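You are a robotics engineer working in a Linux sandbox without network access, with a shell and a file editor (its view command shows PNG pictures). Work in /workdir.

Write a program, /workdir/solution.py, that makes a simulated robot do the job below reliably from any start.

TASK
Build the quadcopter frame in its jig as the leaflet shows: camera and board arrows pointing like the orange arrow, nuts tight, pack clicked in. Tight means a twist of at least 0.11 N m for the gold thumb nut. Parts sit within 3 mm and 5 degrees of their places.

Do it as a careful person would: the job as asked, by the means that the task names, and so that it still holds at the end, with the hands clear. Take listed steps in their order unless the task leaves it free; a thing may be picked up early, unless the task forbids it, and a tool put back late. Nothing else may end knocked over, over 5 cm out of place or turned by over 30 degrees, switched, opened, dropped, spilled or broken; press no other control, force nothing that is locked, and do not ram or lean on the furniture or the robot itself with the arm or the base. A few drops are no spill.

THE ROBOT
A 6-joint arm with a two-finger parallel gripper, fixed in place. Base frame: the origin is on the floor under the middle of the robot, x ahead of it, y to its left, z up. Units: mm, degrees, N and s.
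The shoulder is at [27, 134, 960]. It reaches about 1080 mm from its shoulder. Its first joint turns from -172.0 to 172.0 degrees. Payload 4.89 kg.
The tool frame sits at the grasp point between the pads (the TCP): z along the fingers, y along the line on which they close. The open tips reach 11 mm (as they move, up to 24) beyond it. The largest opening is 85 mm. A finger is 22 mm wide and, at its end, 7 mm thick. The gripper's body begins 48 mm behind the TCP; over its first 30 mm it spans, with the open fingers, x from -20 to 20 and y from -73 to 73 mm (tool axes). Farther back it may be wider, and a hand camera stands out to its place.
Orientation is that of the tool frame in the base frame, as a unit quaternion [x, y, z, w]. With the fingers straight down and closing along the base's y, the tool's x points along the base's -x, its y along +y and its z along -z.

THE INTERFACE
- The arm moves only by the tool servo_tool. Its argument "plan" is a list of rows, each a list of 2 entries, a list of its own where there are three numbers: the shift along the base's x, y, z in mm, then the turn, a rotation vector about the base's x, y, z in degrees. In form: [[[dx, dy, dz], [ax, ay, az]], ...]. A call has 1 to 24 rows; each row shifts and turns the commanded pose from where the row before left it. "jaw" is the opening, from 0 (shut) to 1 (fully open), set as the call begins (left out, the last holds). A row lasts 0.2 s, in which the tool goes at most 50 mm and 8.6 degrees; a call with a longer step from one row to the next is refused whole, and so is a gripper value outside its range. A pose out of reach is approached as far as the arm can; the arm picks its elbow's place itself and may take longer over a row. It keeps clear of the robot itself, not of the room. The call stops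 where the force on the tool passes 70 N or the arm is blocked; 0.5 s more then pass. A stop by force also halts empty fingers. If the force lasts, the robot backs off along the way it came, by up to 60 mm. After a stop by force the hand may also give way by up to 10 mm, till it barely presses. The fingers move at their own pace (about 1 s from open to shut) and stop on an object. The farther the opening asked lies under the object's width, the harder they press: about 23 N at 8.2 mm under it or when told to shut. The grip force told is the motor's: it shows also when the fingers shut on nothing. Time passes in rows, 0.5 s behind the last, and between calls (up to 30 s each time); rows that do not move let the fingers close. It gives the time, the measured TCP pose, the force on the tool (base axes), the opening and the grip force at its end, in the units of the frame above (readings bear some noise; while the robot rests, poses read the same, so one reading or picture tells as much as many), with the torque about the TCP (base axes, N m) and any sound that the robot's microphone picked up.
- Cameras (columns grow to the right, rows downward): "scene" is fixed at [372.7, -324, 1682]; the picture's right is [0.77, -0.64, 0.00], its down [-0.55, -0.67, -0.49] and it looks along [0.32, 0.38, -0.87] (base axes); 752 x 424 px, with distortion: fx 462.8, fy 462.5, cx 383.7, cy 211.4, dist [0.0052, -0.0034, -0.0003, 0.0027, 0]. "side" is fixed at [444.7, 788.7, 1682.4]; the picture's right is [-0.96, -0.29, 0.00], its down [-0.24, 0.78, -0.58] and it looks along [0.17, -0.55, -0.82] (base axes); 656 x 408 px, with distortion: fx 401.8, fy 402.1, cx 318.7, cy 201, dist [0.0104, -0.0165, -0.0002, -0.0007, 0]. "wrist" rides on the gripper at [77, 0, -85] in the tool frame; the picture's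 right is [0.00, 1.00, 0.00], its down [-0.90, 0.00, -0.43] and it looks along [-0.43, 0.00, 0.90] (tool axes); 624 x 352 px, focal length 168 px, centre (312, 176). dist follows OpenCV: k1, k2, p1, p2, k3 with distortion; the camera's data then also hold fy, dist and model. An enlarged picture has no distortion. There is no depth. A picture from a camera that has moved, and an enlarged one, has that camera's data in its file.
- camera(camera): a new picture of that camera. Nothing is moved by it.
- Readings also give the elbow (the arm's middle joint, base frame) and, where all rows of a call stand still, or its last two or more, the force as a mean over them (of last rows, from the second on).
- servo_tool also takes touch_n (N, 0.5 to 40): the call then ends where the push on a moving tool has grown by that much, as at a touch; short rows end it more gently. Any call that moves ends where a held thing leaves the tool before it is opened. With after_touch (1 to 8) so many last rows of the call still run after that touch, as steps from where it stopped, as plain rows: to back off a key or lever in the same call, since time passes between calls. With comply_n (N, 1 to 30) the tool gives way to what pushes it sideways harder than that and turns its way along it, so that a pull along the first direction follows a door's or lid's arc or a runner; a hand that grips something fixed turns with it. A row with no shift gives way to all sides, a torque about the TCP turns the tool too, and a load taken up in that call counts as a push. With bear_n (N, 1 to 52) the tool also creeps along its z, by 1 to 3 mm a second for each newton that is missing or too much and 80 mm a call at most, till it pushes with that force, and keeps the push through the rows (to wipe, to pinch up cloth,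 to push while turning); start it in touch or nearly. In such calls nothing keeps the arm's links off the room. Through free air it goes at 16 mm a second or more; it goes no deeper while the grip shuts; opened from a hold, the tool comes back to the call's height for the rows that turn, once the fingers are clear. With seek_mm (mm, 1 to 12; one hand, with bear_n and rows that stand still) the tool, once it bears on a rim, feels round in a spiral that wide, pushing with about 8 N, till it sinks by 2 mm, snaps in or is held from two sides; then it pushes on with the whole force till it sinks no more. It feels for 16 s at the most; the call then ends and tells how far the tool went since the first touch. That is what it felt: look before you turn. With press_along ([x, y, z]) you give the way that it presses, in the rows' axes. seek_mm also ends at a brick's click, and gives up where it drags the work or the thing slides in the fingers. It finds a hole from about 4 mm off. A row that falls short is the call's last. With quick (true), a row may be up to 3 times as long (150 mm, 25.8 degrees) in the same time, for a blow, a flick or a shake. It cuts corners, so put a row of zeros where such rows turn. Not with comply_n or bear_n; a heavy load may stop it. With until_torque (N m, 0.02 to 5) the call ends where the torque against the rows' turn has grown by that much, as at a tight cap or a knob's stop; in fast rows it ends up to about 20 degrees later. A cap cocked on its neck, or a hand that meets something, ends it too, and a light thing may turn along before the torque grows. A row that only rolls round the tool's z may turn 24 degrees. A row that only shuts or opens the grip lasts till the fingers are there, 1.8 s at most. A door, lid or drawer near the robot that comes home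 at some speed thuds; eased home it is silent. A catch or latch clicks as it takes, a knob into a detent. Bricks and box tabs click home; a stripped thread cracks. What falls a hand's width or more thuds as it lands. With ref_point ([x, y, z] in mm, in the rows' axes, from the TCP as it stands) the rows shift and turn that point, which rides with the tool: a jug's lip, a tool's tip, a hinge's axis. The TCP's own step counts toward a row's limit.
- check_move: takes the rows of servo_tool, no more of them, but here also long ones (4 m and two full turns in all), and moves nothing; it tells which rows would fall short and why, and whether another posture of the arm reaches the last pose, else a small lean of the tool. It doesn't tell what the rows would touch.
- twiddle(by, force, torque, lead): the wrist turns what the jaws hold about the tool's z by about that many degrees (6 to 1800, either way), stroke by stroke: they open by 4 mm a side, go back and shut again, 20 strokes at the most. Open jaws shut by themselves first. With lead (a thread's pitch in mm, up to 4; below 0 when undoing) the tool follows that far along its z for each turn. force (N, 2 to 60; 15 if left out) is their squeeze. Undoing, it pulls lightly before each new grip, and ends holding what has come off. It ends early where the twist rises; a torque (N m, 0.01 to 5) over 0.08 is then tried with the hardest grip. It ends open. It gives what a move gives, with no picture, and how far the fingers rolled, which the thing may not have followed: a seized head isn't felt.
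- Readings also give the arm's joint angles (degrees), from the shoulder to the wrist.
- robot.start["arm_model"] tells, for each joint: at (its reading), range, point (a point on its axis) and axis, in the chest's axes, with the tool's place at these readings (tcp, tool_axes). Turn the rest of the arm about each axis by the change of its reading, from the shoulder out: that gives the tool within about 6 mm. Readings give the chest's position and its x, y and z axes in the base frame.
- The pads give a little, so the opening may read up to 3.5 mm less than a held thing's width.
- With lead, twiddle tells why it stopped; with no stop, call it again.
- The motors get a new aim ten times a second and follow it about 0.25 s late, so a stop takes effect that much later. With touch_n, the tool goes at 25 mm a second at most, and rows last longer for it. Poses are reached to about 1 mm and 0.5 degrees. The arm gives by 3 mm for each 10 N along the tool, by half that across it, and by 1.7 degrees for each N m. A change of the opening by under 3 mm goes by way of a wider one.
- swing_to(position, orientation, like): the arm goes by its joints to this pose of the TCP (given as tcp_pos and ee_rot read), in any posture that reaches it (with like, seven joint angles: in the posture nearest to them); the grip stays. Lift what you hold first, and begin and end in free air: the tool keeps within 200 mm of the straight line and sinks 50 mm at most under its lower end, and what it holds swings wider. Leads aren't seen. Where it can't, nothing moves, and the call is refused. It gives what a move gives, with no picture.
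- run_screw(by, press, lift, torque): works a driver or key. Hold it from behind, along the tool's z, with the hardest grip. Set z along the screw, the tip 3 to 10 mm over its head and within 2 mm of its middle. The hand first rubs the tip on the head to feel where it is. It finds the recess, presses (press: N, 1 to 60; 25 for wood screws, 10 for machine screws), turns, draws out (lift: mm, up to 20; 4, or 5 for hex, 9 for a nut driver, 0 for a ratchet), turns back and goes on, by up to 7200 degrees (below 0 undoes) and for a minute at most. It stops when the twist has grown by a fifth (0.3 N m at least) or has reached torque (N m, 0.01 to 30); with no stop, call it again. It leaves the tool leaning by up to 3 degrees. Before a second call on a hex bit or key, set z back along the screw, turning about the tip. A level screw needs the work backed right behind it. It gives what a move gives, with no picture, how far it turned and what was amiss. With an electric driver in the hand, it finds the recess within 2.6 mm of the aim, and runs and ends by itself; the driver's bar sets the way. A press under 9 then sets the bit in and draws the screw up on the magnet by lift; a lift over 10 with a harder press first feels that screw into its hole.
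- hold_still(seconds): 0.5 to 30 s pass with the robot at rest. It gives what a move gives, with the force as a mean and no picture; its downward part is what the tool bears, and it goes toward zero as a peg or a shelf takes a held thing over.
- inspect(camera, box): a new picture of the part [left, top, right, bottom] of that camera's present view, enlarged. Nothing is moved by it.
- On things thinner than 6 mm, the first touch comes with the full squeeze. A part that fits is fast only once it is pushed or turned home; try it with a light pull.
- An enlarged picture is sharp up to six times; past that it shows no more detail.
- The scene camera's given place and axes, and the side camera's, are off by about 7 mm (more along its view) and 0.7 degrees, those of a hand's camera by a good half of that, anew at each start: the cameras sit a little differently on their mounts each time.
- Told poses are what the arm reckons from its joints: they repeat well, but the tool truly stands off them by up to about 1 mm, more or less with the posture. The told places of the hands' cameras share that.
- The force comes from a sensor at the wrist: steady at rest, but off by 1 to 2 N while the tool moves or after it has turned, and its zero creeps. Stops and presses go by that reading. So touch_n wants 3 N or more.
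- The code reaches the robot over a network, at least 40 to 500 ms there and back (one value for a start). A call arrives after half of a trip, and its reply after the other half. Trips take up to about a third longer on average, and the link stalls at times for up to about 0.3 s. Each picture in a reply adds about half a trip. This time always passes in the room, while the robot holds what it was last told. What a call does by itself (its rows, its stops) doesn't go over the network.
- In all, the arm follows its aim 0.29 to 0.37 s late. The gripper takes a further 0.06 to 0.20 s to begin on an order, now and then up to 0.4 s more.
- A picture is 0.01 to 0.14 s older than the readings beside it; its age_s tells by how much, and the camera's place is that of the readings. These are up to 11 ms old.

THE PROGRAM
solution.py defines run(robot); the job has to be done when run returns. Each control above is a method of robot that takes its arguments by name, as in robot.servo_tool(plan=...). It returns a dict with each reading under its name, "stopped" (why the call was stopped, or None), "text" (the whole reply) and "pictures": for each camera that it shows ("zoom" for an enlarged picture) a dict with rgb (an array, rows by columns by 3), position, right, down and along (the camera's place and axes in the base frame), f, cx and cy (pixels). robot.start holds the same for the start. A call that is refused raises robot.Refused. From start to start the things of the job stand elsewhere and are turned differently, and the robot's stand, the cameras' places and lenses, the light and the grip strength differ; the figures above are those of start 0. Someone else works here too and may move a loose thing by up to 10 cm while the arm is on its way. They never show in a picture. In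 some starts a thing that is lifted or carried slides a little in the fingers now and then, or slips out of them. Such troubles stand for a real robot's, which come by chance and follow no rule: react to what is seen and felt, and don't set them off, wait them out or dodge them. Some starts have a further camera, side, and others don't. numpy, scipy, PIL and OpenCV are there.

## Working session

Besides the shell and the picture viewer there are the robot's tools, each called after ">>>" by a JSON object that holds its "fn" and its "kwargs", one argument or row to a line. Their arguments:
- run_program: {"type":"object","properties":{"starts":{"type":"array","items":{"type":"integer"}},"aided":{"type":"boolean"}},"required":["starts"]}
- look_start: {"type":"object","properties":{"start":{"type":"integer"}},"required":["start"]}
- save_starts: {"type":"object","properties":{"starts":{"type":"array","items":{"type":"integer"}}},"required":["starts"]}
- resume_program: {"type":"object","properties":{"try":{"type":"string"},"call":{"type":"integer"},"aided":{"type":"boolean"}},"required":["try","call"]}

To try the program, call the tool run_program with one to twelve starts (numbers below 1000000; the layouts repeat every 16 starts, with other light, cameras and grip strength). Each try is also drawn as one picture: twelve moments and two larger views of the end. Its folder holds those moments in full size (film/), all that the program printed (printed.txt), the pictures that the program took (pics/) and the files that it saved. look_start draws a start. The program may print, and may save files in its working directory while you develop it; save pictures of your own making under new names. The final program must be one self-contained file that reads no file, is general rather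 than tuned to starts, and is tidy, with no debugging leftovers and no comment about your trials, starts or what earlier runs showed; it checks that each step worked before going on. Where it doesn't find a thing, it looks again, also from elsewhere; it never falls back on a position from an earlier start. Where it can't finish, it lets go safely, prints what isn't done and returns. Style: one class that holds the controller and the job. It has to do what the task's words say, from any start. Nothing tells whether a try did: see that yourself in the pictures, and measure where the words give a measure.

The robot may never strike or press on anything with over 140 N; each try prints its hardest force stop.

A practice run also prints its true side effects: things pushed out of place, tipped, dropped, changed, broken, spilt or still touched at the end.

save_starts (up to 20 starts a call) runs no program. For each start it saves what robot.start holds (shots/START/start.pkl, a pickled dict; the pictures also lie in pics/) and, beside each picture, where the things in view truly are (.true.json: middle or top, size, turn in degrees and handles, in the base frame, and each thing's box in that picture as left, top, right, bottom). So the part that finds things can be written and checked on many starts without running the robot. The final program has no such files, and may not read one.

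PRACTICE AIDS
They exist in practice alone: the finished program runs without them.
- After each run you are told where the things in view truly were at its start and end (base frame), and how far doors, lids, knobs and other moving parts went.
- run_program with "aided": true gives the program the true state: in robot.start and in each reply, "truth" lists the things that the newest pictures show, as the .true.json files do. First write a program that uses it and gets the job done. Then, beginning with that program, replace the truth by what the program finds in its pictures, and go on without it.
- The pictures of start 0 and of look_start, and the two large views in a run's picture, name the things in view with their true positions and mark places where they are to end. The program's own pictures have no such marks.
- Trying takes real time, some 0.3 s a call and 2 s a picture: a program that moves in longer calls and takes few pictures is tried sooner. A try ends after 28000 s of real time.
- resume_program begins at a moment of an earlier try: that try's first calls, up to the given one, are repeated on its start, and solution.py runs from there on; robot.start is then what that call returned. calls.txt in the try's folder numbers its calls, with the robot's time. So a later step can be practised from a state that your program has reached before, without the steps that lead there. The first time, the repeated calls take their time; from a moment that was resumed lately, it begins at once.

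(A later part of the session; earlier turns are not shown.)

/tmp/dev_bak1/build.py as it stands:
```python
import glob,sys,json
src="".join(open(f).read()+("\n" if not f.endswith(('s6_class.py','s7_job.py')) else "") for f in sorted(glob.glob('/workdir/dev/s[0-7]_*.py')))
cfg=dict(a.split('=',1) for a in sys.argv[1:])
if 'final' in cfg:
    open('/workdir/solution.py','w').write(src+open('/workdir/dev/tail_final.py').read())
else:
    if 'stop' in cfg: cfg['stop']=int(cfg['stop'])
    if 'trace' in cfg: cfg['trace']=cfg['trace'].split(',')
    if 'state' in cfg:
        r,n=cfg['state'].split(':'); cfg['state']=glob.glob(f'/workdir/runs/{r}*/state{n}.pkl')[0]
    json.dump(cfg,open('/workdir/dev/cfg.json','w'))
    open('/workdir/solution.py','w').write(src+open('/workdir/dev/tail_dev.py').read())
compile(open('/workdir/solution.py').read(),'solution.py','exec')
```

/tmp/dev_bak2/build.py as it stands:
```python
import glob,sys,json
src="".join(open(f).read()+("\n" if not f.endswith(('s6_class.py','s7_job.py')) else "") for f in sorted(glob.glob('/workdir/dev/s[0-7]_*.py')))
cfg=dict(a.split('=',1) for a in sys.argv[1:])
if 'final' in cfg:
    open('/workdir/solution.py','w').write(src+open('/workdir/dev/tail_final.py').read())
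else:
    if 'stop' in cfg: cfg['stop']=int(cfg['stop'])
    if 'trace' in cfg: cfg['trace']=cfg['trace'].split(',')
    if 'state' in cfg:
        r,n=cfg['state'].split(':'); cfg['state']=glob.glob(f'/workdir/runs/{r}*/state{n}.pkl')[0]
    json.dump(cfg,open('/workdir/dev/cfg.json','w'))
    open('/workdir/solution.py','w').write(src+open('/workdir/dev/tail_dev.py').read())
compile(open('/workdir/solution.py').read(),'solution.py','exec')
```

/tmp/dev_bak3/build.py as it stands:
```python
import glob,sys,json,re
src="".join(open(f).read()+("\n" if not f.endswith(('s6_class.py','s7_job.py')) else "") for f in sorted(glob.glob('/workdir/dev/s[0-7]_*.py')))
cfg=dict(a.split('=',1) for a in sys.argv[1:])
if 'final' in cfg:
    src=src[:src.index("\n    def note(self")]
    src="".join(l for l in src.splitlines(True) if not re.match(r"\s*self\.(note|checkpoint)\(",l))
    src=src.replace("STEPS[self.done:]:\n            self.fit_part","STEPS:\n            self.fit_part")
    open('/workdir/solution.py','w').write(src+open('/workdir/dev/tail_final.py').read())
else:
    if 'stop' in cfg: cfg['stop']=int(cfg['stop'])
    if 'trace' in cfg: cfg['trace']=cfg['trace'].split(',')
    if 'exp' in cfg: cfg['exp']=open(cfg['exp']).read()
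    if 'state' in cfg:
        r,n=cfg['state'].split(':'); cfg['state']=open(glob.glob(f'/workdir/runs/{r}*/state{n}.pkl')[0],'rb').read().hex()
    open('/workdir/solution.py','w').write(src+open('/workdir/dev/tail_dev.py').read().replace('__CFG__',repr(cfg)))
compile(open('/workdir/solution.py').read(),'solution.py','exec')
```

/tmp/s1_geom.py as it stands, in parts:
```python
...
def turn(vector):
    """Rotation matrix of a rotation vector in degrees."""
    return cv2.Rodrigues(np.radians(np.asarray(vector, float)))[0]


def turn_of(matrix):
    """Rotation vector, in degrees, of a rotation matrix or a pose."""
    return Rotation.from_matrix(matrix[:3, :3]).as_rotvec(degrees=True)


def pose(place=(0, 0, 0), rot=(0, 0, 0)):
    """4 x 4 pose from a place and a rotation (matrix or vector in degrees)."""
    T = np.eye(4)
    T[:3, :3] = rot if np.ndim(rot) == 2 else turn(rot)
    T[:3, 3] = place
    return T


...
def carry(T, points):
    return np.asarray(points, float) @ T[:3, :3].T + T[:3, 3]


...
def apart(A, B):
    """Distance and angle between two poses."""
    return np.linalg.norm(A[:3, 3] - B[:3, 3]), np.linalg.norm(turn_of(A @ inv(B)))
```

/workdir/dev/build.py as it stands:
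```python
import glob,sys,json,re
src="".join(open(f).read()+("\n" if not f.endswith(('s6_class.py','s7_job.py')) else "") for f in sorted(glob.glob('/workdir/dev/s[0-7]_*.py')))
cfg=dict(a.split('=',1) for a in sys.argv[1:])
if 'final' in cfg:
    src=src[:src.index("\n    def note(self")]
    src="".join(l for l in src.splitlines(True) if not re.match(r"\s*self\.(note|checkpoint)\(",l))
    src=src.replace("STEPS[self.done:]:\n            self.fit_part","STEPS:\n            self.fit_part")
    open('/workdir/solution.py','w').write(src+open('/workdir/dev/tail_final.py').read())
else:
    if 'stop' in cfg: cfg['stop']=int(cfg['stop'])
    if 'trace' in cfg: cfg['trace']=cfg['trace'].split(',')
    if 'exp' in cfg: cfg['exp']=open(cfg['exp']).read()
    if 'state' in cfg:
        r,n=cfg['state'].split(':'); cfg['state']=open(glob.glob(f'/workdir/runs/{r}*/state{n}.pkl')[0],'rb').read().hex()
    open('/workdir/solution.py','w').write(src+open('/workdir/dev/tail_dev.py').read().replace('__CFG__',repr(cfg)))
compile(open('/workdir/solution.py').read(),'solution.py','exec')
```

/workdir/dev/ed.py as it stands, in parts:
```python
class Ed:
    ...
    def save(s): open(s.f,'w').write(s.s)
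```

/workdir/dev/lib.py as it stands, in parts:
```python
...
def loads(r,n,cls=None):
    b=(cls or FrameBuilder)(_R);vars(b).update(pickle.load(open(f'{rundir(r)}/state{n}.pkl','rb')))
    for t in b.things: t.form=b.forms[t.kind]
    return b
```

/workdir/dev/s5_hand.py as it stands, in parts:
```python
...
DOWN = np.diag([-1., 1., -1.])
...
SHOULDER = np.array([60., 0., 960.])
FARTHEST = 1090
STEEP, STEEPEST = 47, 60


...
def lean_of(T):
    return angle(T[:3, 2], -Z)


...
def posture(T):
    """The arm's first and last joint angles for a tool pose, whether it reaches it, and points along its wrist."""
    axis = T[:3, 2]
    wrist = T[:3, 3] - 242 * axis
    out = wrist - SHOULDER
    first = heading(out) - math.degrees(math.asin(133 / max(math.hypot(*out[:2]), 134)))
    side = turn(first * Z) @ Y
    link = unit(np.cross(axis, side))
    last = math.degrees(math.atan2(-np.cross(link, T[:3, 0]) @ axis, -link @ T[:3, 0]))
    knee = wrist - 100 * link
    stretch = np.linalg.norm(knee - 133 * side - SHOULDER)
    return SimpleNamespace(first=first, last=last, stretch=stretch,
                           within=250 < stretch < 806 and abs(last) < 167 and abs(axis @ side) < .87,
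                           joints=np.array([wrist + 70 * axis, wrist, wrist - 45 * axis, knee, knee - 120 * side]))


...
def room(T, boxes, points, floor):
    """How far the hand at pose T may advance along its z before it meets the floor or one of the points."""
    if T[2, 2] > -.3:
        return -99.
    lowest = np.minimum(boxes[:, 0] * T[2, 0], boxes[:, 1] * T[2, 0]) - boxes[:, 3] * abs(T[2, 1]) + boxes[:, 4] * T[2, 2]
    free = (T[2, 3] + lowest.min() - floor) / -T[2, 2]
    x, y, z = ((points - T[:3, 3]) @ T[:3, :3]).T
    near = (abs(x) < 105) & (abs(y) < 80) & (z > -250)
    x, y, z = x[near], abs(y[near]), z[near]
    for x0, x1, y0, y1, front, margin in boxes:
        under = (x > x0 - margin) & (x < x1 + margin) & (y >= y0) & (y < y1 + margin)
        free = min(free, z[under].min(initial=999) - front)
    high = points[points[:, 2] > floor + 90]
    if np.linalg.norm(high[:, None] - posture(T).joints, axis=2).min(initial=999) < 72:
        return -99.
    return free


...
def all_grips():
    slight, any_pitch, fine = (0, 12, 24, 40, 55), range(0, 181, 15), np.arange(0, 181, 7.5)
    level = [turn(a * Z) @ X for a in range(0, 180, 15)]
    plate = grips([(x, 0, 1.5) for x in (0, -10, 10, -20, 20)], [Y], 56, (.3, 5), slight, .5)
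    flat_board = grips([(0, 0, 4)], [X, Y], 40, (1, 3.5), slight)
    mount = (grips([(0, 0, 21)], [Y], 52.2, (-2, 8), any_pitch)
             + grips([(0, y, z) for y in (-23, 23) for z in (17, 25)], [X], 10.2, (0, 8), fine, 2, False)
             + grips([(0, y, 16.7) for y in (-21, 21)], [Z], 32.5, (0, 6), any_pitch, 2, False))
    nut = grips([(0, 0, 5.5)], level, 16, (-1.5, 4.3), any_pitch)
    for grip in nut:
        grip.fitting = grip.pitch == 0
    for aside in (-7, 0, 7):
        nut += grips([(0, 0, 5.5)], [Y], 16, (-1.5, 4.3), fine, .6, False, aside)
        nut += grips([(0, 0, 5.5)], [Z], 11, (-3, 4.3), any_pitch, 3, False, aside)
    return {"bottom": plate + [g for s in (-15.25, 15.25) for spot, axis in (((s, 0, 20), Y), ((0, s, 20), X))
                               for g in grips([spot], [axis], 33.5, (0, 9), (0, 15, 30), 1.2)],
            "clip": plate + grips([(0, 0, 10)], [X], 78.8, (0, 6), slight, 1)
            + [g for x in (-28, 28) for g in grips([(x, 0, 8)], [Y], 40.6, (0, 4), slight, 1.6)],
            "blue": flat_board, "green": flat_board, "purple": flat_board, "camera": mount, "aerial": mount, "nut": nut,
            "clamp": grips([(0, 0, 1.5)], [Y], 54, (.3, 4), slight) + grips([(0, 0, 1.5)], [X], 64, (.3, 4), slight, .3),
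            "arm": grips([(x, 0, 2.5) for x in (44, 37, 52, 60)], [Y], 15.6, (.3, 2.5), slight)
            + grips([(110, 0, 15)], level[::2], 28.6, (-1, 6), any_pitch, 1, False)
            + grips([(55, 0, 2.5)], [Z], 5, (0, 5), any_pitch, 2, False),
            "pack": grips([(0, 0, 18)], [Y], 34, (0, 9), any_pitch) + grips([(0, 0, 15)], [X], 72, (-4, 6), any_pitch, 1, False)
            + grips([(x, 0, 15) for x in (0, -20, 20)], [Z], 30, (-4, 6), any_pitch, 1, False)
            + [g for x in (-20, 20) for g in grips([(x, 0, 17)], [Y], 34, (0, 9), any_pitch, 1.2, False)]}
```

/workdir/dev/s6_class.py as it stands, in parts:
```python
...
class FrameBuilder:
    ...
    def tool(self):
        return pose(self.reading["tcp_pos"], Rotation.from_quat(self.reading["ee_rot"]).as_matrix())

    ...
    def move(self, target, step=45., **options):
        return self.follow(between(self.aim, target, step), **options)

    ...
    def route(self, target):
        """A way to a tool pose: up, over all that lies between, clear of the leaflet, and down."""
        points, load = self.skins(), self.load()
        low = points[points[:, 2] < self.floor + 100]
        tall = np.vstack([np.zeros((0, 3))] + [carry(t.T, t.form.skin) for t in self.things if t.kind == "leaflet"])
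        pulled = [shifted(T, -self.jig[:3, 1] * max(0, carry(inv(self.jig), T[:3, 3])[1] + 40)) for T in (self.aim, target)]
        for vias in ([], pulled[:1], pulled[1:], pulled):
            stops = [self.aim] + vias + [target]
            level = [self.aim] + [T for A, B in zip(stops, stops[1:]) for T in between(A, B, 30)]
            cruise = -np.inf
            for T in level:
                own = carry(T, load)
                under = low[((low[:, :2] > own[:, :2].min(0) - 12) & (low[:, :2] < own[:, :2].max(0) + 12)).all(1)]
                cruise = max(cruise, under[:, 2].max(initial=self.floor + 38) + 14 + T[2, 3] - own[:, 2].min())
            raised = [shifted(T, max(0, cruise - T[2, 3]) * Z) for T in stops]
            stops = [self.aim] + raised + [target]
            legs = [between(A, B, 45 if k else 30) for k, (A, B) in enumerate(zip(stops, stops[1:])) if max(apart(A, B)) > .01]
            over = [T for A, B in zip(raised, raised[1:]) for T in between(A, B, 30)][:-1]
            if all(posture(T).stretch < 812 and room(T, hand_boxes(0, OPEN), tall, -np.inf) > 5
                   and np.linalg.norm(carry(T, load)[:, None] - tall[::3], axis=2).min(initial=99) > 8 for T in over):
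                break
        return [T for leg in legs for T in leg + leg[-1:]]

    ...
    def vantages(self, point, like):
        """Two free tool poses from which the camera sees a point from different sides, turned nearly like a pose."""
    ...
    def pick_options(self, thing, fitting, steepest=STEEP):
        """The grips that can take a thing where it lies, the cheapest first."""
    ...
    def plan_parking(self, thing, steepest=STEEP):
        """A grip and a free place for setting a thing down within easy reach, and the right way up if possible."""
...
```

```bash
cd /workdir/dev; cat > /tmp/t1.py <<'E'
exec(open('/workdir/dev/lib.py').read())
b=loads('022_start239',311)
print('aim',b.aim[:3,3],turn_of(b.aim),vars(posture(b.aim)))
for t in b.things: print(t.kind,carry(t.T,t.form.middle),t.loose)
th=[t for t in b.things if t.kind=='arm' and t.loose][0]
opts=b.pick_options(th,True) or b.pick_options(th,False,STEEPEST)
like=th.T@opts[0].grip.T if opts else b.aim
print('like',like[:3,3],lean_of(like),like[:3,2],posture(like).last)
V=b.vantages(carry(th.T,th.form.middle),like)
for T in V:
    p=posture(T);print(T[:3,3],T[:3,2],lean_of(T),p.first,p.last,p.stretch); print(p.joints)
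for T in b.route(V[0]):
    p=posture(T);print(T[:3,3],T[:3,2],'%.0f'%lean_of(T),'%.0f %.0f %.0f'%(p.first,p.last,p.stretch))
E
python /tmp/t1.py; ls ../runs/022_start239/film; cat ../runs/022_start239/printed.txt
```

```text
aim [818.08  76.2  819.58] [166.28 -68.29   0.43] {'first': -4.212371542571957, 'last': -139.5593412845086, 'stretch': np.float64(657.502403026045), 'within': np.True_, 'joints': array([[ 817.6 ,   77.18,  991.58],
       [ 817.4 ,   77.58, 1061.58],
       [ 817.28,   77.83, 1106.57],
       [ 717.67,   84.92, 1061.25],
       [ 708.86,  -34.75, 1061.25]])}
jig [844.23  49.87 750.41] False
leaflet [1085.2     2.43  870.06] False
board tray [ 847.18 -240.16  753.01] False
arm tray [844.28 339.31 748.01] False
plate tray [643.56  10.86 749.01] False
clamp [ 914.55 -152.35  759.15] True
pack [ 642.48 -360.    755.39] True
purple [ 834.27 -328.56  758.75] True
green [ 914.22 -328.34  758.71] True
blue [ 914.47 -245.29  758.65] True
aerial [ 785.97 -187.61  754.45] True
camera [662.21 321.86 755.74] True
clip [ 722.26 -462.14  746.59] True
bottom [844.18  49.7  778.15] False
nut [1018.73 -314.39  745.26] True
nut [698.22 273.86 744.47] True
arm [892.26  97.57 777.93] False
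nut [ 740.12 -378.3   751.57] True
nut [ 970.34 -228.14  747.93] True
arm [796.3   97.78 778.11] False
arm [892.05   1.62 778.19] False
arm [1007.46  431.    758.61] True
like [1025.01  387.6   766.39] 59.50079516709408 [ 0.58  0.64 -0.51] 155.89270894847306
[1026.86  348.37  799.11] [ 0.58  0.64 -0.51] 59.50079516709408 4.199513789219905 153.8564771524116 784.1396861954407
[[927.19 238.69 886.4 ]
 [886.63 194.05 921.93]
 [860.55 165.36 944.77]
 [823.74 189.44 844.32]
 [832.53  69.76 844.32]]
[971.53 391.46 790.07] [ 0.58  0.64 -0.51] 59.50079516709408 7.603871248640498 156.43739805063223 745.6440197582667
[[871.86 281.78 877.37]
 [831.3  237.15 912.89]
 [805.22 208.45 935.73]
 [770.8  229.07 833.68]
 [786.68 110.13 833.68]]
[818.08  76.2  849.3 ] [ 0.   -0.01 -1.  ] 0 -4 -140 663
[818.08  76.2  879.01] [ 0.   -0.01 -1.  ] 0 -4 -140 669
[818.08  76.2  908.72] [ 0.   -0.01 -1.  ] 0 -4 -140 677
[818.08  76.2  908.72] [ 0.   -0.01 -1.  ] 0 -4 -140 677
[823.17  82.84 908.72] [ 0.02  0.01 -1.  ] 1 -4 -133 678
[828.27  89.48 908.72] [ 0.04  0.03 -1.  ] 3 -4 -126 678
[833.36  96.11 908.72] [ 0.05  0.05 -1.  ] 4 -4 -119 679
[838.45 102.75 908.72] [ 0.07  0.07 -1.  ] 6 -4 -113 680
[843.54 109.39 908.72] [ 0.09  0.09 -0.99] 7 -3 -106 681
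[848.63 116.03 908.72] [ 0.1   0.11 -0.99] 9 -3 -99 681
[853.73 122.67 908.72] [ 0.12  0.13 -0.98] 10 -3 -92 682
[858.82 129.31 908.72] [ 0.14  0.14 -0.98] 12 -3 -86 683
[863.91 135.94 908.72] [ 0.15  0.16 -0.97] 13 -3 -79 684
[869.   142.58 908.72] [ 0.17  0.18 -0.97] 14 -3 -72 684
[874.1  149.22 908.72] [ 0.19  0.2  -0.96] 16 -2 -65 685
[879.19 155.86 908.72] [ 0.2   0.22 -0.95] 17 -2 -58 686
[884.28 162.5  908.72] [ 0.22  0.24 -0.95] 19 -2 -51 687
[889.37 169.14 908.72] [ 0.24  0.25 -0.94] 20 -2 -44 688
[894.47 175.77 908.72] [ 0.25  0.27 -0.93] 22 -2 -37 689
[899.56 182.41 908.72] [ 0.27  0.29 -0.92] 23 -2 -30 691
[904.65 189.05 908.72] [ 0.28  0.31 -0.91] 25 -1 -23 692
[909.74 195.69 908.72] [ 0.3   0.32 -0.9 ] 26 -1 -16 693
[914.83 202.33 908.72] [ 0.31  0.34 -0.89] 28 -1 -9 695
[919.93 208.97 908.72] [ 0.33  0.36 -0.87] 29 -1 -2 697
[925.02 215.6  908.72] [ 0.34  0.37 -0.86] 30 -1 5 698
[930.11 222.24 908.72] [ 0.36  0.39 -0.85] 32 -0 12 700
[935.2  228.88 908.72] [ 0.37  0.4  -0.84] 33 -0 20 702
[940.3  235.52 908.72] [ 0.39  0.42 -0.82] 35 0 27 705
[945.39 242.16 908.72] [ 0.4   0.44 -0.81] 36 0 34 707
[950.48 248.8  908.72] [ 0.41  0.45 -0.79] 38 0 41 709
[955.57 255.43 908.72] [ 0.43  0.47 -0.78] 39 1 49 712
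[960.66 262.07 908.72] [ 0.44  0.48 -0.76] 41 1 56 715
[965.76 268.71 908.72] [ 0.45  0.49 -0.74] 42 1 63 718
[970.85 275.35 908.72] [ 0.46  0.51 -0.73] 44 1 71 722
[975.94 281.99 908.72] [ 0.48  0.52 -0.71] 45 2 78 725
[981.03 288.63 908.72] [ 0.49  0.54 -0.69] 46 2 86 729
[986.13 295.26 908.72] [ 0.5   0.55 -0.67] 48 2 93 733
[991.22 301.9  908.72] [ 0.51  0.56 -0.65] 49 2 101 738
[996.31 308.54 908.72] [ 0.52  0.57 -0.63] 51 3 108 742
[1001.4   315.18  908.72] [ 0.53  0.58 -0.61] 52 3 116 747
[1006.49  321.82  908.72] [ 0.54  0.6  -0.59] 54 3 123 752
[1011.59  328.46  908.72] [ 0.55  0.61 -0.57] 55 3 131 758
[1016.68  335.09  908.72] [ 0.56  0.62 -0.55] 57 4 138 763
[1021.77  341.73  908.72] [ 0.57  0.63 -0.53] 58 4 146 769
[1026.86  348.37  908.72] [ 0.58  0.64 -0.51] 60 4 154 776
[1026.86  348.37  908.72] [ 0.58  0.64 -0.51] 60 4 154 776
[1026.86  348.37  872.18] [ 0.58  0.64 -0.51] 60 4 154 777
[1026.86  348.37  835.65] [ 0.58  0.64 -0.51] 60 4 154 780
[1026.86  348.37  799.11] [ 0.58  0.64 -0.51] 60 4 154 784
[1026.86  348.37  799.11] [ 0.58  0.64 -0.51] 60 4 154 784
00_0s.png
01_25s.png
02_48s.png
03_106s.png
04_134s.png
05_169s.png
06_234s.png
07_291s.png
08_364s.png
09_477s.png
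10_593s.png
11_706s.png
Stopped, as the arm's way is blocked. Not fitted: arm, clamp, blue, green, purple, aerial, camera, clip, nut, nut, nut, nut, pack
done 4 calls 320 time 706.3 cpu 69.931963572
```

View /workdir/runs/022_start239/film.png

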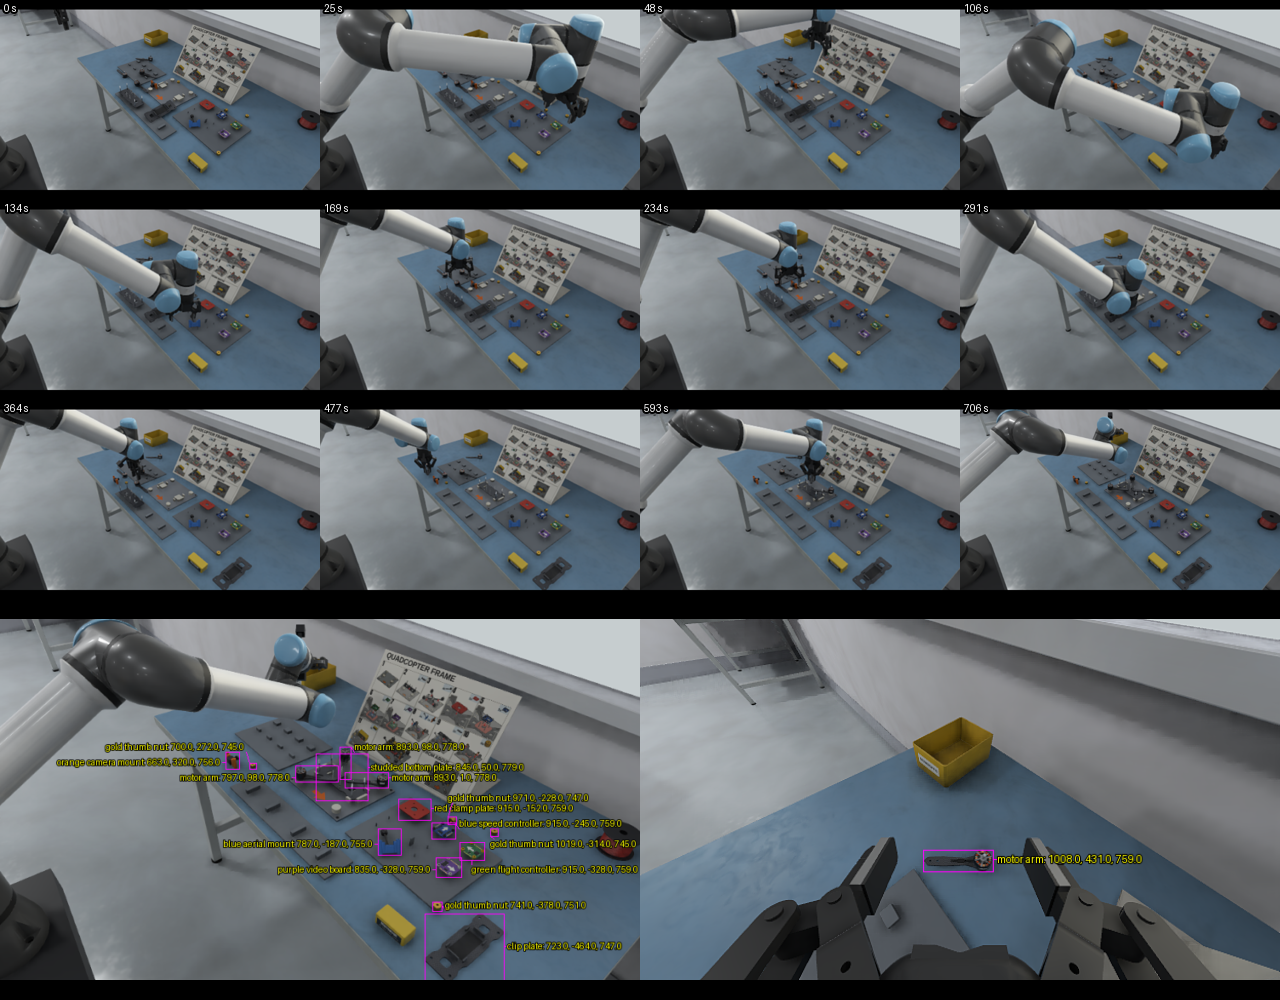

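```bash
cd /workdir/dev; cp -r /workdir/dev /tmp/dev_bak4; cat > /tmp/e1.py <<'E'
b.move(pose((600,200,1100),DOWN))
def rep(tag):
    r=b.reading; p=posture(b.aim)
    print(tag,'F',np.array(r['contact_force']),'M',np.array(r['wrist_torque']),'off %.1f %.1f'%apart(b.aim,b.tool()),'J',np.round(r['joint angles']), 'last %.0f'%p.last)
for lean in ((0,0,0),(20,0,0),(40,0,0),(-20,0,0),(-40,0,0),(0,-40,0),(35,-40,0)):
    for yaw in (0,140,-140):
        T=pose((750,200,1050),turn(lean)@turn(yaw*Z)@DOWN)
        b.move(T,rest=3); rep((lean,yaw))
E
python build.py tight=0 exp=/tmp/e1.py
```

```text
(no output)
```

>>> {"fn": "run_program", "kwargs": {
  "starts": [239]
}}

```text
start 239: the program ran to its end; ended at 5 s after 2 calls; force stops 0; side effects: none; picture: runs/023_start239/film.png
truly, at the start (base frame, mm): studded bottom plate middle [643.0, 123.0, 781.0], turned -89.0 degrees; motor arm middle [933.0, 436.0, 768.0], turned -35.0 degrees; motor arm middle [728.0, 381.0, 759.0], turned -90.0 degrees; motor arm middle [841.0, 251.0, 770.0], turned 122.0 degrees; motor arm middle [737.0, 176.0, 764.0], turned 92.0 degrees; red clamp plate middle [915.0, -152.0, 759.0], turned -90.0 degrees; blue speed controller middle [915.0, -245.0, 759.0], turned 0.0 degrees; green flight controller middle [915.0, -328.0, 759.0], turned 90.0 degrees; purple video board middle [835.0, -328.0, 759.0], turned -90.0 degrees; orange camera mount middle [798.0, 144.0, 761.0], turned 180.0 degrees; blue aerial mount middle [787.0, -187.0, 755.0], turned -123.0 degrees; clip plate middle [706.0, -50.0, 763.0], turned -179.0 degrees; gold thumb nut middle [941.0, 94.0, 751.0], turned 44.0 degrees; gold thumb nut middle [971.0, -228.0, 747.0], turned 90.0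 degrees; gold thumb nut middle [1019.0, -314.0, 745.0], turned 93.0 degrees; gold thumb nut middle [741.0, -378.0, 751.0], turned 0.0 degrees
truly, at the end (base frame, mm): studded bottom plate middle [643.0, 123.0, 781.0], turned -89.0 degrees; motor arm middle [933.0, 436.0, 768.0], turned -35.0 degrees; motor arm middle [728.0, 381.0, 759.0], turned -90.0 degrees; motor arm middle [841.0, 251.0, 770.0], turned 122.0 degrees; motor arm middle [737.0, 176.0, 764.0], turned 92.0 degrees; red clamp plate middle [915.0, -152.0, 759.0], turned -90.0 degrees; blue speed controller middle [915.0, -245.0, 759.0], turned 0.0 degrees; green flight controller middle [915.0, -328.0, 759.0], turned 90.0 degrees; purple video board middle [835.0, -328.0, 759.0], turned -90.0 degrees; orange camera mount middle [798.0, 144.0, 761.0], turned 180.0 degrees; blue aerial mount middle [787.0, -187.0, 755.0], turned -123.0 degrees; clip plate middle [706.0, -50.0, 763.0], turned -179.0 degrees; gold thumb nut middle [941.0, 94.0, 751.0], turned 44.0 degrees; gold thumb nut middle [971.0, -228.0, 747.0], turned 90.0 degrees; gold thumb nut middle [1019.0, -314.0, 745.0], turned 93.0 degrees; gold thumb nut middle [741.0, -378.0, 751.0], turned 0.0 degrees
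^^^^^^^^^^^
  File "<string>", line 8, in <module>
  File "<string>", line 3, in rep
NameError: name 'b' is not defined

done 0 calls 2 time 5.1 cpu 0.617017979
```

```bash
cd /workdir/dev; sed -i 's/def rep(tag)/def rep(tag,b=b)/' /tmp/e1.py; python build.py tight=0 exp=/tmp/e1.py
```

```text
(no output)
```

>>> {"fn": "run_program", "kwargs": {
  "starts": [239]
}}

```text
start 239: the program ran to its end; ended at 151 s after 32 calls; force stops 0; side effects: none; picture: runs/024_start239/film.png
truly, at the start (base frame, mm): studded bottom plate middle [643.0, 123.0, 781.0], turned -89.0 degrees; motor arm middle [933.0, 436.0, 768.0], turned -35.0 degrees; motor arm middle [728.0, 381.0, 759.0], turned -90.0 degrees; motor arm middle [841.0, 251.0, 770.0], turned 122.0 degrees; motor arm middle [737.0, 176.0, 764.0], turned 92.0 degrees; red clamp plate middle [915.0, -152.0, 759.0], turned -90.0 degrees; blue speed controller middle [915.0, -245.0, 759.0], turned 0.0 degrees; green flight controller middle [915.0, -328.0, 759.0], turned 90.0 degrees; purple video board middle [835.0, -328.0, 759.0], turned -90.0 degrees; orange camera mount middle [798.0, 144.0, 761.0], turned 180.0 degrees; blue aerial mount middle [787.0, -187.0, 755.0], turned -123.0 degrees; clip plate middle [706.0, -50.0, 763.0], turned -179.0 degrees; gold thumb nut middle [941.0, 94.0, 751.0], turned 44.0 degrees; gold thumb nut middle [971.0, -228.0, 747.0], turned 90.0 degrees; gold thumb nut middle [1019.0, -314.0, 745.0], turned 93.0 degrees; gold thumb nut middle [741.0, -378.0, 751.0], turned 0.0 degrees
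truly, at the end (base frame, mm): studded bottom plate middle [643.0, 123.0, 781.0], turned -89.0 degrees; motor arm middle [933.0, 436.0, 768.0], turned -35.0 degrees; motor arm middle [728.0, 381.0, 759.0], turned -90.0 degrees; motor arm middle [841.0, 251.0, 770.0], turned 122.0 degrees; motor arm middle [737.0, 176.0, 764.0], turned 92.0 degrees; red clamp plate middle [915.0, -152.0, 759.0], turned -90.0 degrees; blue speed controller middle [915.0, -245.0, 759.0], turned 0.0 degrees; green flight controller middle [915.0, -328.0, 759.0], turned 90.0 degrees; purple video board middle [835.0, -328.0, 759.0], turned -90.0 degrees; orange camera mount middle [798.0, 144.0, 761.0], turned 180.0 degrees; blue aerial mount middle [787.0, -187.0, 755.0], turned -123.0 degrees; clip plate middle [706.0, -50.0, 763.0], turned -179.0 degrees; gold thumb nut middle [941.0, 94.0, 751.0], turned 44.0 degrees; gold thumb nut middle [971.0, -228.0, 747.0], turned 90.0 degrees; gold thumb nut middle [1019.0, -314.0, 745.0], turned 93.0 degrees; gold thumb nut middle [741.0, -378.0, 751.0], turned 0.0 degrees
. 90.  5.] last 5
((0, 0, 0), 140) F [  0.8 -13.7  -1.5] M [ 1.83  0.14 -0.13] off 0.2 0.3 J [   5.   30.    0.   65.   95.   90. -135.] last -135
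((0, 0, 0), -140) F [-0.9 13.9  1.6] M [-1.95 -0.15  0.17] off 0.3 0.2 J [  5.  30.   0.  65.  95.  90. 145.] last 145
((20, 0, 0), 0) F [ 1.1 -0.7  1. ] M [0.03 0.18 0.06] off 0.4 0.2 J [-1. 28.  0. 70. 98. 70. -2.] last -1
((20, 0, 0), 140) F [  2.8 -13.5  -0.9] M [ 1.72  0.44 -0.02] off 0.5 0.3 J [  -1.   28.    0.   70.   98.   70. -141.] last -141
((20, 0, 0), -140) F [-2.3 13.   1.9] M [-1.75 -0.29  0.08] off 0.4 0.2 J [ -1.  28.   0.  70.  98.  70. 139.] last 139
((40, 0, 0), 0) F [ 2.8 -1.   1.5] M [-0.04  0.38  0.28] off 0.1 0.3 J [ -7.  28.   0.  75.  97.  51. -10.] last -10
((40, 0, 0), 140) F [  4.8 -12.9  -0.5] M [1.3  0.57 0.26] off 0.1 0.2 J [  -8.   28.    0.   76.   97.   50. -150.] last -150
((40, 0, 0), -140) F [-3.3 12.1  1.5] M [-1.34 -0.36 -0.12] off 0.4 0.4 J [ -8.  28.   0.  76.  97.  50. 130.] last 130
((-20, 0, 0), 0) F [-1.2  0.6 -0.6] M [-0.16 -0.19  0.09] off 0.3 0.3 J [ 12.  35.   0.  58.  89. 110.  13.] last 13
((-20, 0, 0), 140) F [ -1.  -13.8  -2.4] M [ 1.62 -0.12 -0.06] off 0.1 0.4 J [  12.   35.    0.   59.   89.  109. -127.] last -127
((-20, 0, 0), -140) F [ 0.4 14.1  1.6] M [-1.78  0.05  0.13] off 0.2 0.3 J [ 12.  35.   0.  59.  89. 109. 153.] last 153
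((-40, 0, 0), 0) F [-2.8  0.8 -0.9] M [-0.23 -0.38  0.26] off 0.4 0.2 J [ 17.  41.   0.  53.  79. 128.  22.] last 22
((-40, 0, 0), 140) F [ -3.5 -13.2  -3. ] M [ 1.11 -0.39  0.24] off 0.4 0.4 J [  17.   40.    0.   53.   80.  128. -118.] last -118
((-40, 0, 0), -140) F [ 1.7 13.9  2. ] M [-1.33  0.17 -0.04] off 0.4 0.3 J [ 17.  40.   0.  53.  80. 128. 162.] last 162
((0, -40, 0), 0) F [3.8 0.6 0.9] M [-0.13  0.53 -0.07] off 0.5 0.4 J [  7.  19.   0. 101. 159.  94.   6.] last 5
((0, -40, 0), 140) F [ -0.5 -12.1  -2.4] M [ 1.17 -0.33  0.95] off 0.2 0.4 J [   7.   19.    0.  100.  159.   95. -134.] last -135
((0, -40, 0), -140) F [ 3.1 11.8  3.3] M [-1.25  0.71 -0.95] off 0.6 0.3 J [  7.  19.   0. 101. 159.  94. 146.] last 145
((35, -40, 0), 0) F [ 5.7 -0.3  1.9] M [-0.16  0.75  0.43] off 0.6 0.4 J [ -7.  20.   0. 107. 168.  54.   8.] last 8
((35, -40, 0), 140) F [  3.4 -11.   -1.1] M [0.85 0.19 1.02] off 0.5 0.2 J [  -7.   20.    0.  107.  169.   54. -132.] last -132
((35, -40, 0), -140) F [ 0.6 10.4  3. ] M [-1.03  0.39 -0.69] off 0.5 0.3 J [ -7.  20.   0. 107. 168.  54. 148.] last 148
done 0 calls 32 time 150.7 cpu 0.771378551
```

```bash
cd /workdir/runs; for r in 021_*; do echo $r; grep twiddle $r/log.txt | sed -e "s/{'by.*7}//" -e 's/mean force[^/]*\///' | cut -c1-330 | head -4; done; echo; for r in 021_* 022_*; do echo -n "$r "; grep -o "F \[[^]]*\] M" $r/log.txt | tr -d '[]FM' | awk '{a=sqrt($1*$1+$2*$2); if(a>m)m=a} END{print m}'; done
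```

```text
021_start14
 383  692.5     * twiddle  z822.60 F [ 2.6  4.2 -2.1] M [-0.56  0.31  0.14] w 22.60 |  fingers rolled: 1060.0 / strokes: 7
 384  753.5     * twiddle  z821.80 F [ 2.5  3.6 -1.6] M [-0.45  0.28  0.12] w 22.60 |  fingers rolled: 900.0 / strokes: 6
 385  787.2     * twiddle  z821.90 F [ 0.1  0.5 -0.4] M [-0.07 -0.01  0.01] w 22.60 |  fingers rolled: 203.0 / strokes: 4 / stopped: the twist at the wrist rose to the torque asked for
 403  874.5     * twiddle  z822.00 F [ 2.3  4.4 -1.9] M [-0.58  0.28  0.18] w 25.00 |  fingers rolled: 1060.0 / strokes: 7
021_start211
 667 1414.8     * twiddle  z821.70 F [ 0.3 -1.   1.8] M [ 0.04  0.11 -0.1 ] w 24.80 |  fingers rolled: 1060.0 / strokes: 7
 668 1477.9     * twiddle  z820.20 F [ 0.  -0.6  1.6] M [-0.02  0.04 -0.09] w 24.10 |  fingers rolled: 900.0 / strokes: 6
 669 1513.6     * twiddle  z820.70 F [-0.3  0.2 -1.4] M [-0.03 -0.03  0.  ] w 22.80 |  fingers rolled: 238.0 / strokes: 4 / stopped: the twist at the wrist rose to the torque asked for
 685 1608.5     * twiddle  z822.40 F [ 0.3 -0.7  2. ] M [-0.01  0.06 -0.05] w 24.50 |  fingers rolled: 1050.0 / strokes: 7
021_start212
 462 1085.2     * twiddle  z823.70 F [ 2.1 -3.8  2.2] M [0.45 0.33 0.07] w 22.80 |  fingers rolled: 1060.0 / strokes: 7
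 463 1149.1     * twiddle  z821.80 F [ 2.6 -3.9  2.7] M [0.49 0.39 0.05] w 22.80 |  fingers rolled: 900.0 / strokes: 6
 464 1183.7     * twiddle  z822.00 F [ 0.9 -0.2  0.9] M [0.03 0.15 0.01] w 22.80 |  fingers rolled: 201.0 / strokes: 4 / stopped: the twist at the wrist rose to the torque asked for
 480 1275.7     * twiddle  z822.30 F [ 1.9 -3.8  1.3] M [0.47 0.29 0.04] w 24.00 |  fingers rolled: 1030.0 / strokes: 7
021_start214
 513  918.9     * twiddle  z822.30 F [-0.2 -9.4  3.7] M [ 1.25  0.03 -0.06] w 22.80 |  fingers rolled: 1050.0 / strokes: 7
 514  978.6     * twiddle  z820.90 F [  0.1 -10.    3.3] M [ 1.34  0.08 -0.06] w 22.80 |  fingers rolled: 900.0 / strokes: 6
 515 1011.6     * twiddle  z820.10 F [-0.4 -1.6  0.6] M [ 0.21 -0.06  0.  ] w 22.80 |  fingers rolled: 205.0 / strokes: 4 / stopped: the twist at the wrist rose to the torque asked for
 533 1099.8     * twiddle  z822.20 F [  0.1 -10.9   4.3] M [ 1.49  0.07 -0.07] w 22.80 |  fingers rolled: 1050.0 / strokes: 7
021_start215
 422  949.2     * twiddle  z821.60 F [0.7 0.5 4.8] M [-0.15  0.03 -0.05] w 23.10 |  fingers rolled: 1040.0 / strokes: 7
 423 1010.0     * twiddle  z820.30 F [1.  0.1 4.8] M [-0.11  0.09 -0.04] w 23.10 |  fingers rolled: 900.0 / strokes: 6
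 424 1044.9     * twiddle  z820.00 F [ 0.7  0.3 -1.3] M [-0.01  0.09 -0.01] w 23.10 |  fingers rolled: 240.0 / strokes: 4 / stopped: the twist at the wrist rose to the torque asked for
 440 1137.2     * twiddle  z823.30 F [ 0.3 -0.4  5.3] M [-0.05 -0.01 -0.06] w 23.10 |  fingers rolled: 1050.0 / strokes: 7
021_start217
 443 1012.3     * twiddle  z822.70 F [ 1.7 -0.2 -1.6] M [0.17 0.22 0.05] w 24.90 |  fingers rolled: 1040.0 / strokes: 7
 444 1074.5     * twiddle  z821.20 F [ 1.8 -1.  -1.3] M [0.29 0.22 0.05] w 24.90 |  fingers rolled: 910.0 / strokes: 6
 445 1110.0     * twiddle  z821.10 F [-1.3  0.1 -0.6] M [-0.07 -0.18 -0.02] w 24.90 |  fingers rolled: 236.0 / strokes: 4 / stopped: the twist at the wrist rose to the torque asked for
 461 1202.5     * twiddle  z824.50 F [ 3.8 -0.8  0. ] M [0.27 0.51 0.06] w 23.90 |  fingers rolled: 1050.0 / strokes: 7
021_start219
 410  755.8     * twiddle  z822.30 F [ 3.8 -1.2  2.2] M [0.13 0.46 0.03] w 23.20 |  fingers rolled: 1050.0 / strokes: 7
 411  818.0     * twiddle  z821.00 F [ 3.5 -1.5  2.1] M [0.18 0.44 0.03] w 23.20 |  fingers rolled: 900.0 / strokes: 6
 412  852.4     * twiddle  z820.90 F [ 1.  -0.8 -0.1] M [0.1 0.1 0. ] w 23.20 |  fingers rolled: 199.0 / strokes: 4 / stopped: the twist at the wrist rose to the torque asked for
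 428  941.4     * twiddle  z823.00 F [ 2.  -0.9  1.4] M [0.11 0.25 0.01] w 23.20 |  fingers rolled: 1000.0 / strokes: 7
021_start223
 504 1130.5     * twiddle  z822.90 F [ 2.2  4.  -2.6] M [-0.62  0.34  0.06] w 24.80 |  fingers rolled: 1050.0 / strokes: 7
 505 1192.2     * twiddle  z821.40 F [ 2.2  3.9 -3. ] M [-0.59  0.35  0.06] w 24.80 |  fingers rolled: 900.0 / strokes: 6
 506 1227.3     * twiddle  z820.90 F [ 1.3  2.1 -1.1] M [-0.3   0.2   0.03] w 25.20 |  fingers rolled: 201.0 / strokes: 4 / stopped: the twist at the wrist rose to the torque asked for
 522 1320.2     * twiddle  z822.70 F [ 2.7  4.8 -3.8] M [-0.71  0.42  0.05] w 23.90 |  fingers rolled: 1050.0 / strokes: 7

021_start14 9.79439
021_start211 3.51283
021_start212 9.66075
021_start214 17.3026
021_start215 1.20416
021_start217 5.79741
021_start219 9.4921
021_start223 9.72471
022_start209 1.56205
022_start210 1.08167
022_start216 1.72627
022_start218 1.62788
022_start221 7.37835
022_start227 0.894427
022_start235 1.02956
022_start239 23.6076
```

```bash
cd /workdir/dev; cat ed.py; cat tp.py; cat sm.py; python - <<'E'
from ed import Ed
e=Ed('s5_hand.py')
e.rep('''    stretch = np.linalg.norm(knee - 133 * side - SHOULDER)
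''','''    forearm = SHOULDER - knee + 133 * side
    stretch = np.linalg.norm(forearm)
''')
e.rep('''joints=np.array([wrist + 70 * axis, wrist, wrist - 45 * axis, knee, knee - 120 * side]))''',
'''joints=np.array([wrist + 70 * axis, wrist, wrist - 50 * axis, wrist - 50 * link, knee, knee - 65 * side]
                                           + [knee - 130 * side + k * forearm / stretch for k in (0, 60, 120)]))''')
e.rep('''    high = points[points[:, 2] > floor + 90]
    if np.linalg.norm(high[:, None] - posture(T).joints, axis=2).min(initial=999) < 72:
        return -99.
    return free
''','''    joints = posture(T).joints
    high = points[points[:, 2] > joints[:, 2].min() - GIRTH]
    if joints[:, 2].min() < floor + GIRTH or np.linalg.norm(high[:, None] - joints, axis=2).min(initial=999) < GIRTH:
        return -99.
    return free
''')
e.rep('''FARTHEST = 1090
''','''FARTHEST = 1090
GIRTH = 66
''')
e.rep("level[::2], 28.6, (-1, 6), any_pitch, 1, False)","level, 28.6, (-1, 6), fine, 1, False)")
e.rep("and points along its wrist.","and points along its wrist and forearm.")
e.save()
e=Ed('s6_class.py')
e.rep('''            for T in level:
                own = carry(T, load)
                under = low[((low[:, :2] > own[:, :2].min(0) - 12) & (low[:, :2] < own[:, :2].max(0) + 12)).all(1)]
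                cruise = max(cruise, under[:, 2].max(initial=self.floor + 38) + 14 + T[2, 3] - own[:, 2].min())
''','''            for T in level:
                for own, margin in ((carry(T, load), 12), (posture(T).joints - 55 * Z, GIRTH)):
                    under = low[((low[:, :2] > own[:, :2].min(0) - margin) & (low[:, :2] < own[:, :2].max(0) + margin)).all(1)]
                    cruise = max(cruise, under[:, 2].max(initial=self.floor + 38) + 14 + T[2, 3] - own[:, 2].min())
''')
e.save()
E
cat >> /tmp/t1.py <<'E'
t0=time.process_time()
for o in b.pick_options(th,False,STEEPEST)[:8]: T=th.T@o.grip.T; print(lean_of(T),T[:3,2],posture(T).last,o.depth,o.cost,posture(T).joints[6])
print(time.process_time()-t0)
p=b.plan_parking(th);print(p and (lean_of(th.T@p.grip.T),p.goal[:3,3]),time.process_time()-t0)
E
python /tmp/t1.py | grep -v "^\[[0-9]*\.[0-9]* .* [0-9]* -*[0-9]* -*[0-9]* [0-9]*$" | tail -32
```

```text
class Ed:
    def __init__(s,f): s.f='/workdir/dev/'+f; s.s=open(s.f).read()
    def rep(s,a,b):
        assert s.s.count(a)==1,(s.s.count(a),a); s.s=s.s.replace(a,b); return s
    def cut(s,a,b,new):
        i=s.s.index(a); j=s.s.index(b,i) if b else len(s.s); s.s=s.s[:i]+new+s.s[j:]; return s
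    def save(s): open(s.f,'w').write(s.s)
exec(open('/workdir/dev/lib.py').read())
C=pickle.load(open('calibs.pkl','rb'))
class R: start=dict(tcp_pos=[444,232,1001],ee_rot=[0,1,0,0],gripper_width=85)
G=all_grips()
class Sim(FrameBuilder):
    def get_bearings(s): pass
    def take_stock(s,*a): pass
    def circle_jig(s): return []
    def locate(s,t,like):
        v=s.vantages(carry(t.T,t.form.middle),like)
        if not v: s.out.append(f'NOVANT({t.kind})')
        t.T=s.rest_pose(t,t.T,[]); return True
    def pick(s,t,p):
        s.out.append(f'{t.kind[:3]}'+(f'/p{p.grip.pitch}' if p.grip.pitch else '')+(f'/l{lean_of(t.T@p.grip.T):.0f}' if lean_of(t.T@p.grip.T)>8 else '')+(f'/g{p.gap}' if p.gap<7 else '')+(f'/d{p.depth:.1f}' if p.depth<p.grip.depth-.8 else ''));s.held=t;return True
    def set_down(s,g):
        t=s.held;t.parked=True;s.held=None;s.out[-1]='['+s.out[-1]+']'
        R=g[:3,:3]
        if True:
            up=min(t.form.rests,key=lambda u:angle(u,R[2]));R=swing(R@up,Z)@R;g=pose(carry(g,t.form.middle)-R@t.form.middle,R);g[2,3]+=s.floor-carry(g,t.form.skin)[:,2].min()
        t.T=g
    def insert(s,g,e): return True
    def let_go(s): s.held=None
    def in_place(s,t,g): t.T=g; return True
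    def tighten(s): s.held=None; return True
    def move(s,*a,**k): return True
    def plan_parking(s,t,*a):
        r=super().plan_parking(t,*a)
        if not r: s.out.append(f'NOPARK({t.kind})')
        return r
for L in eval(sys.argv[1]):
    b=Sim(R);b.out=[];b.jig=C[L][1];b.floor=b.jig[2,3]-6;b.frame=b.jig@pose(9.7*Z);b.add('jig',b.jig,False)
    for k,T in pickle.load(open(f'world{L}.pkl','rb')):
        if k not in PARTS: T=shifted(T,(b.floor+(0 if k=='leaflet' else 6)-T[2,3])*Z)
        else: T=shifted(T,max(0,b.floor-carry(T,S[k].skin)[:,2].min())*Z)
        if k in PARTS and np.linalg.norm((T[:3,3]-SHOULDER)[:2])>FARTHEST: print('skip',k,T[:3,3]); continue
        b.add(k,T,k in PARTS)
    t=time.time()
    try: b.build()
    except RuntimeError as e: b.out.append('ERR '+str(e))
    o=[x for i,x in enumerate(b.out) if not(i and x==b.out[i-1] and x.startswith('NO'))]
    print(L,' '.join(o),f'{time.time()-t:.0f}s',flush=True)
import sys,glob,re
for d in sorted(glob.glob('/workdir/runs/'+sys.argv[1]+'*')):
    print('==',d.split('/')[-1]);out=[]
    for l in open(d+'/log.txt'):
        m=re.match(r'\s*(\d+)\s+(\S+)\s+(.*)',l)
        if not m: continue
        n,t,s=m.groups();k=re.search(r'<(\w+)',s);k=k[1][:3] if k else ''
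        if s.startswith('pick'): 
            p=re.search(r'pitch(\S+) d(\S+)',s)
            if s.endswith('False'): out.append(f'PICKFAIL({k})@{n}')
        elif s.startswith('examine') and '-> False' in s: out.append(f'EXFAIL({k})@{n}')
        elif s.startswith('park'): out.append(f'park({k})')
        elif s.startswith('plan_parking') and s.endswith('None'): out.append(f'NOPARK({k})@{n}')
        elif s.startswith('inserted'): out.append('i'+s.split()[1][:-1])
        elif s.startswith('sought'): out.append('SOUGHT'+s.split()[1][:-1])
        elif s.startswith('insert ') and s.endswith('False'): out.append(f'INSFAIL@{n}')
        elif s.startswith('put_aside'): out.append(f'ASIDE@{n}')
        elif s.startswith('fit_part'): out.append(s.split()[1]+'|')
        elif 'left the tool' in s: out.append(f'SLIP@{n}')
        elif s.startswith('tighten') and s.endswith('False'): out.append(f'TIGHTFAIL@{n}')
        elif s.startswith('*') and 'heard' in s: out.append('['+re.search(r'heard:? *([^/]*)',s)[1].strip()[:14]+f']@{n}')
        elif s.startswith('*') and 'stopped' in s and 'TOUCH' not in s and 'twiddle' not in s: out.append(f'STOP@{n}')
    o=[]
    for x in out:
        if o and x.split('@')[0]==o[-1].split('@')[0] and x.startswith('NOPARK'): continue
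        o.append(x)
    print(' '.join(o))
arm [892.26  97.57 777.93] False
nut [ 740.12 -378.3   751.57] True
nut [ 970.34 -228.14  747.93] True
arm [796.3   97.78 778.11] False
arm [892.05   1.62 778.19] False
arm [1007.46  431.    758.61] True
like [1024.71  393.78  771.23] 44.60774677042874 [ 0.59  0.38 -0.71] 164.0665036294051
[988.24 341.32 782.2 ] [ 0.59  0.38 -0.71] 44.60774677042874 8.381408189257568 161.68700373046698 742.1632563486437
[[886.34 276.47 904.65]
 [844.86 250.07 954.49]
 [815.24 231.22 990.09]
 [808.1  244.66 921.03]
 [771.35 239.24 887.57]
 [780.82 174.94 887.57]
 [790.29 110.63 887.57]
 [731.22 101.93 893.43]
 [672.14  93.22 899.28]]
[970.73 407.62 802.75] [ 0.59  0.38 -0.71] 44.60774677042874 13.18560731119709 165.35537726891664 747.9909839559236
[[ 868.83  342.77  925.2 ]
 [ 827.35  316.38  975.03]
 [ 797.73  297.53 1010.63]
 [ 791.72  308.03  940.96]
 [ 756.09  299.68  906.89]
 [ 770.92  236.4   906.89]
 [ 785.75  173.11  906.89]
 [ 727.48  159.46  911.15]
 [ 669.21  145.81  915.41]]
44.60774677042874 [ 0.59  0.38 -0.71] 164.0665036294051 3.1898845596689513 3.427258347796377 [835.12 160.5  875.78]
44.60774677042874 [ 0.59  0.38 -0.71] 164.0665036294051 3.1898845596689513 3.8272583477963775 [835.12 160.5  875.78]
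44.60774677042874 [ 0.59  0.38 -0.71] 164.0665036294051 3.1898845596689513 4.427258347796378 [835.12 160.5  875.78]
0.1351076280000001
(44.60774677042874, array([732.14, 540.6 , 740.01])) 0.34417746000000005
```

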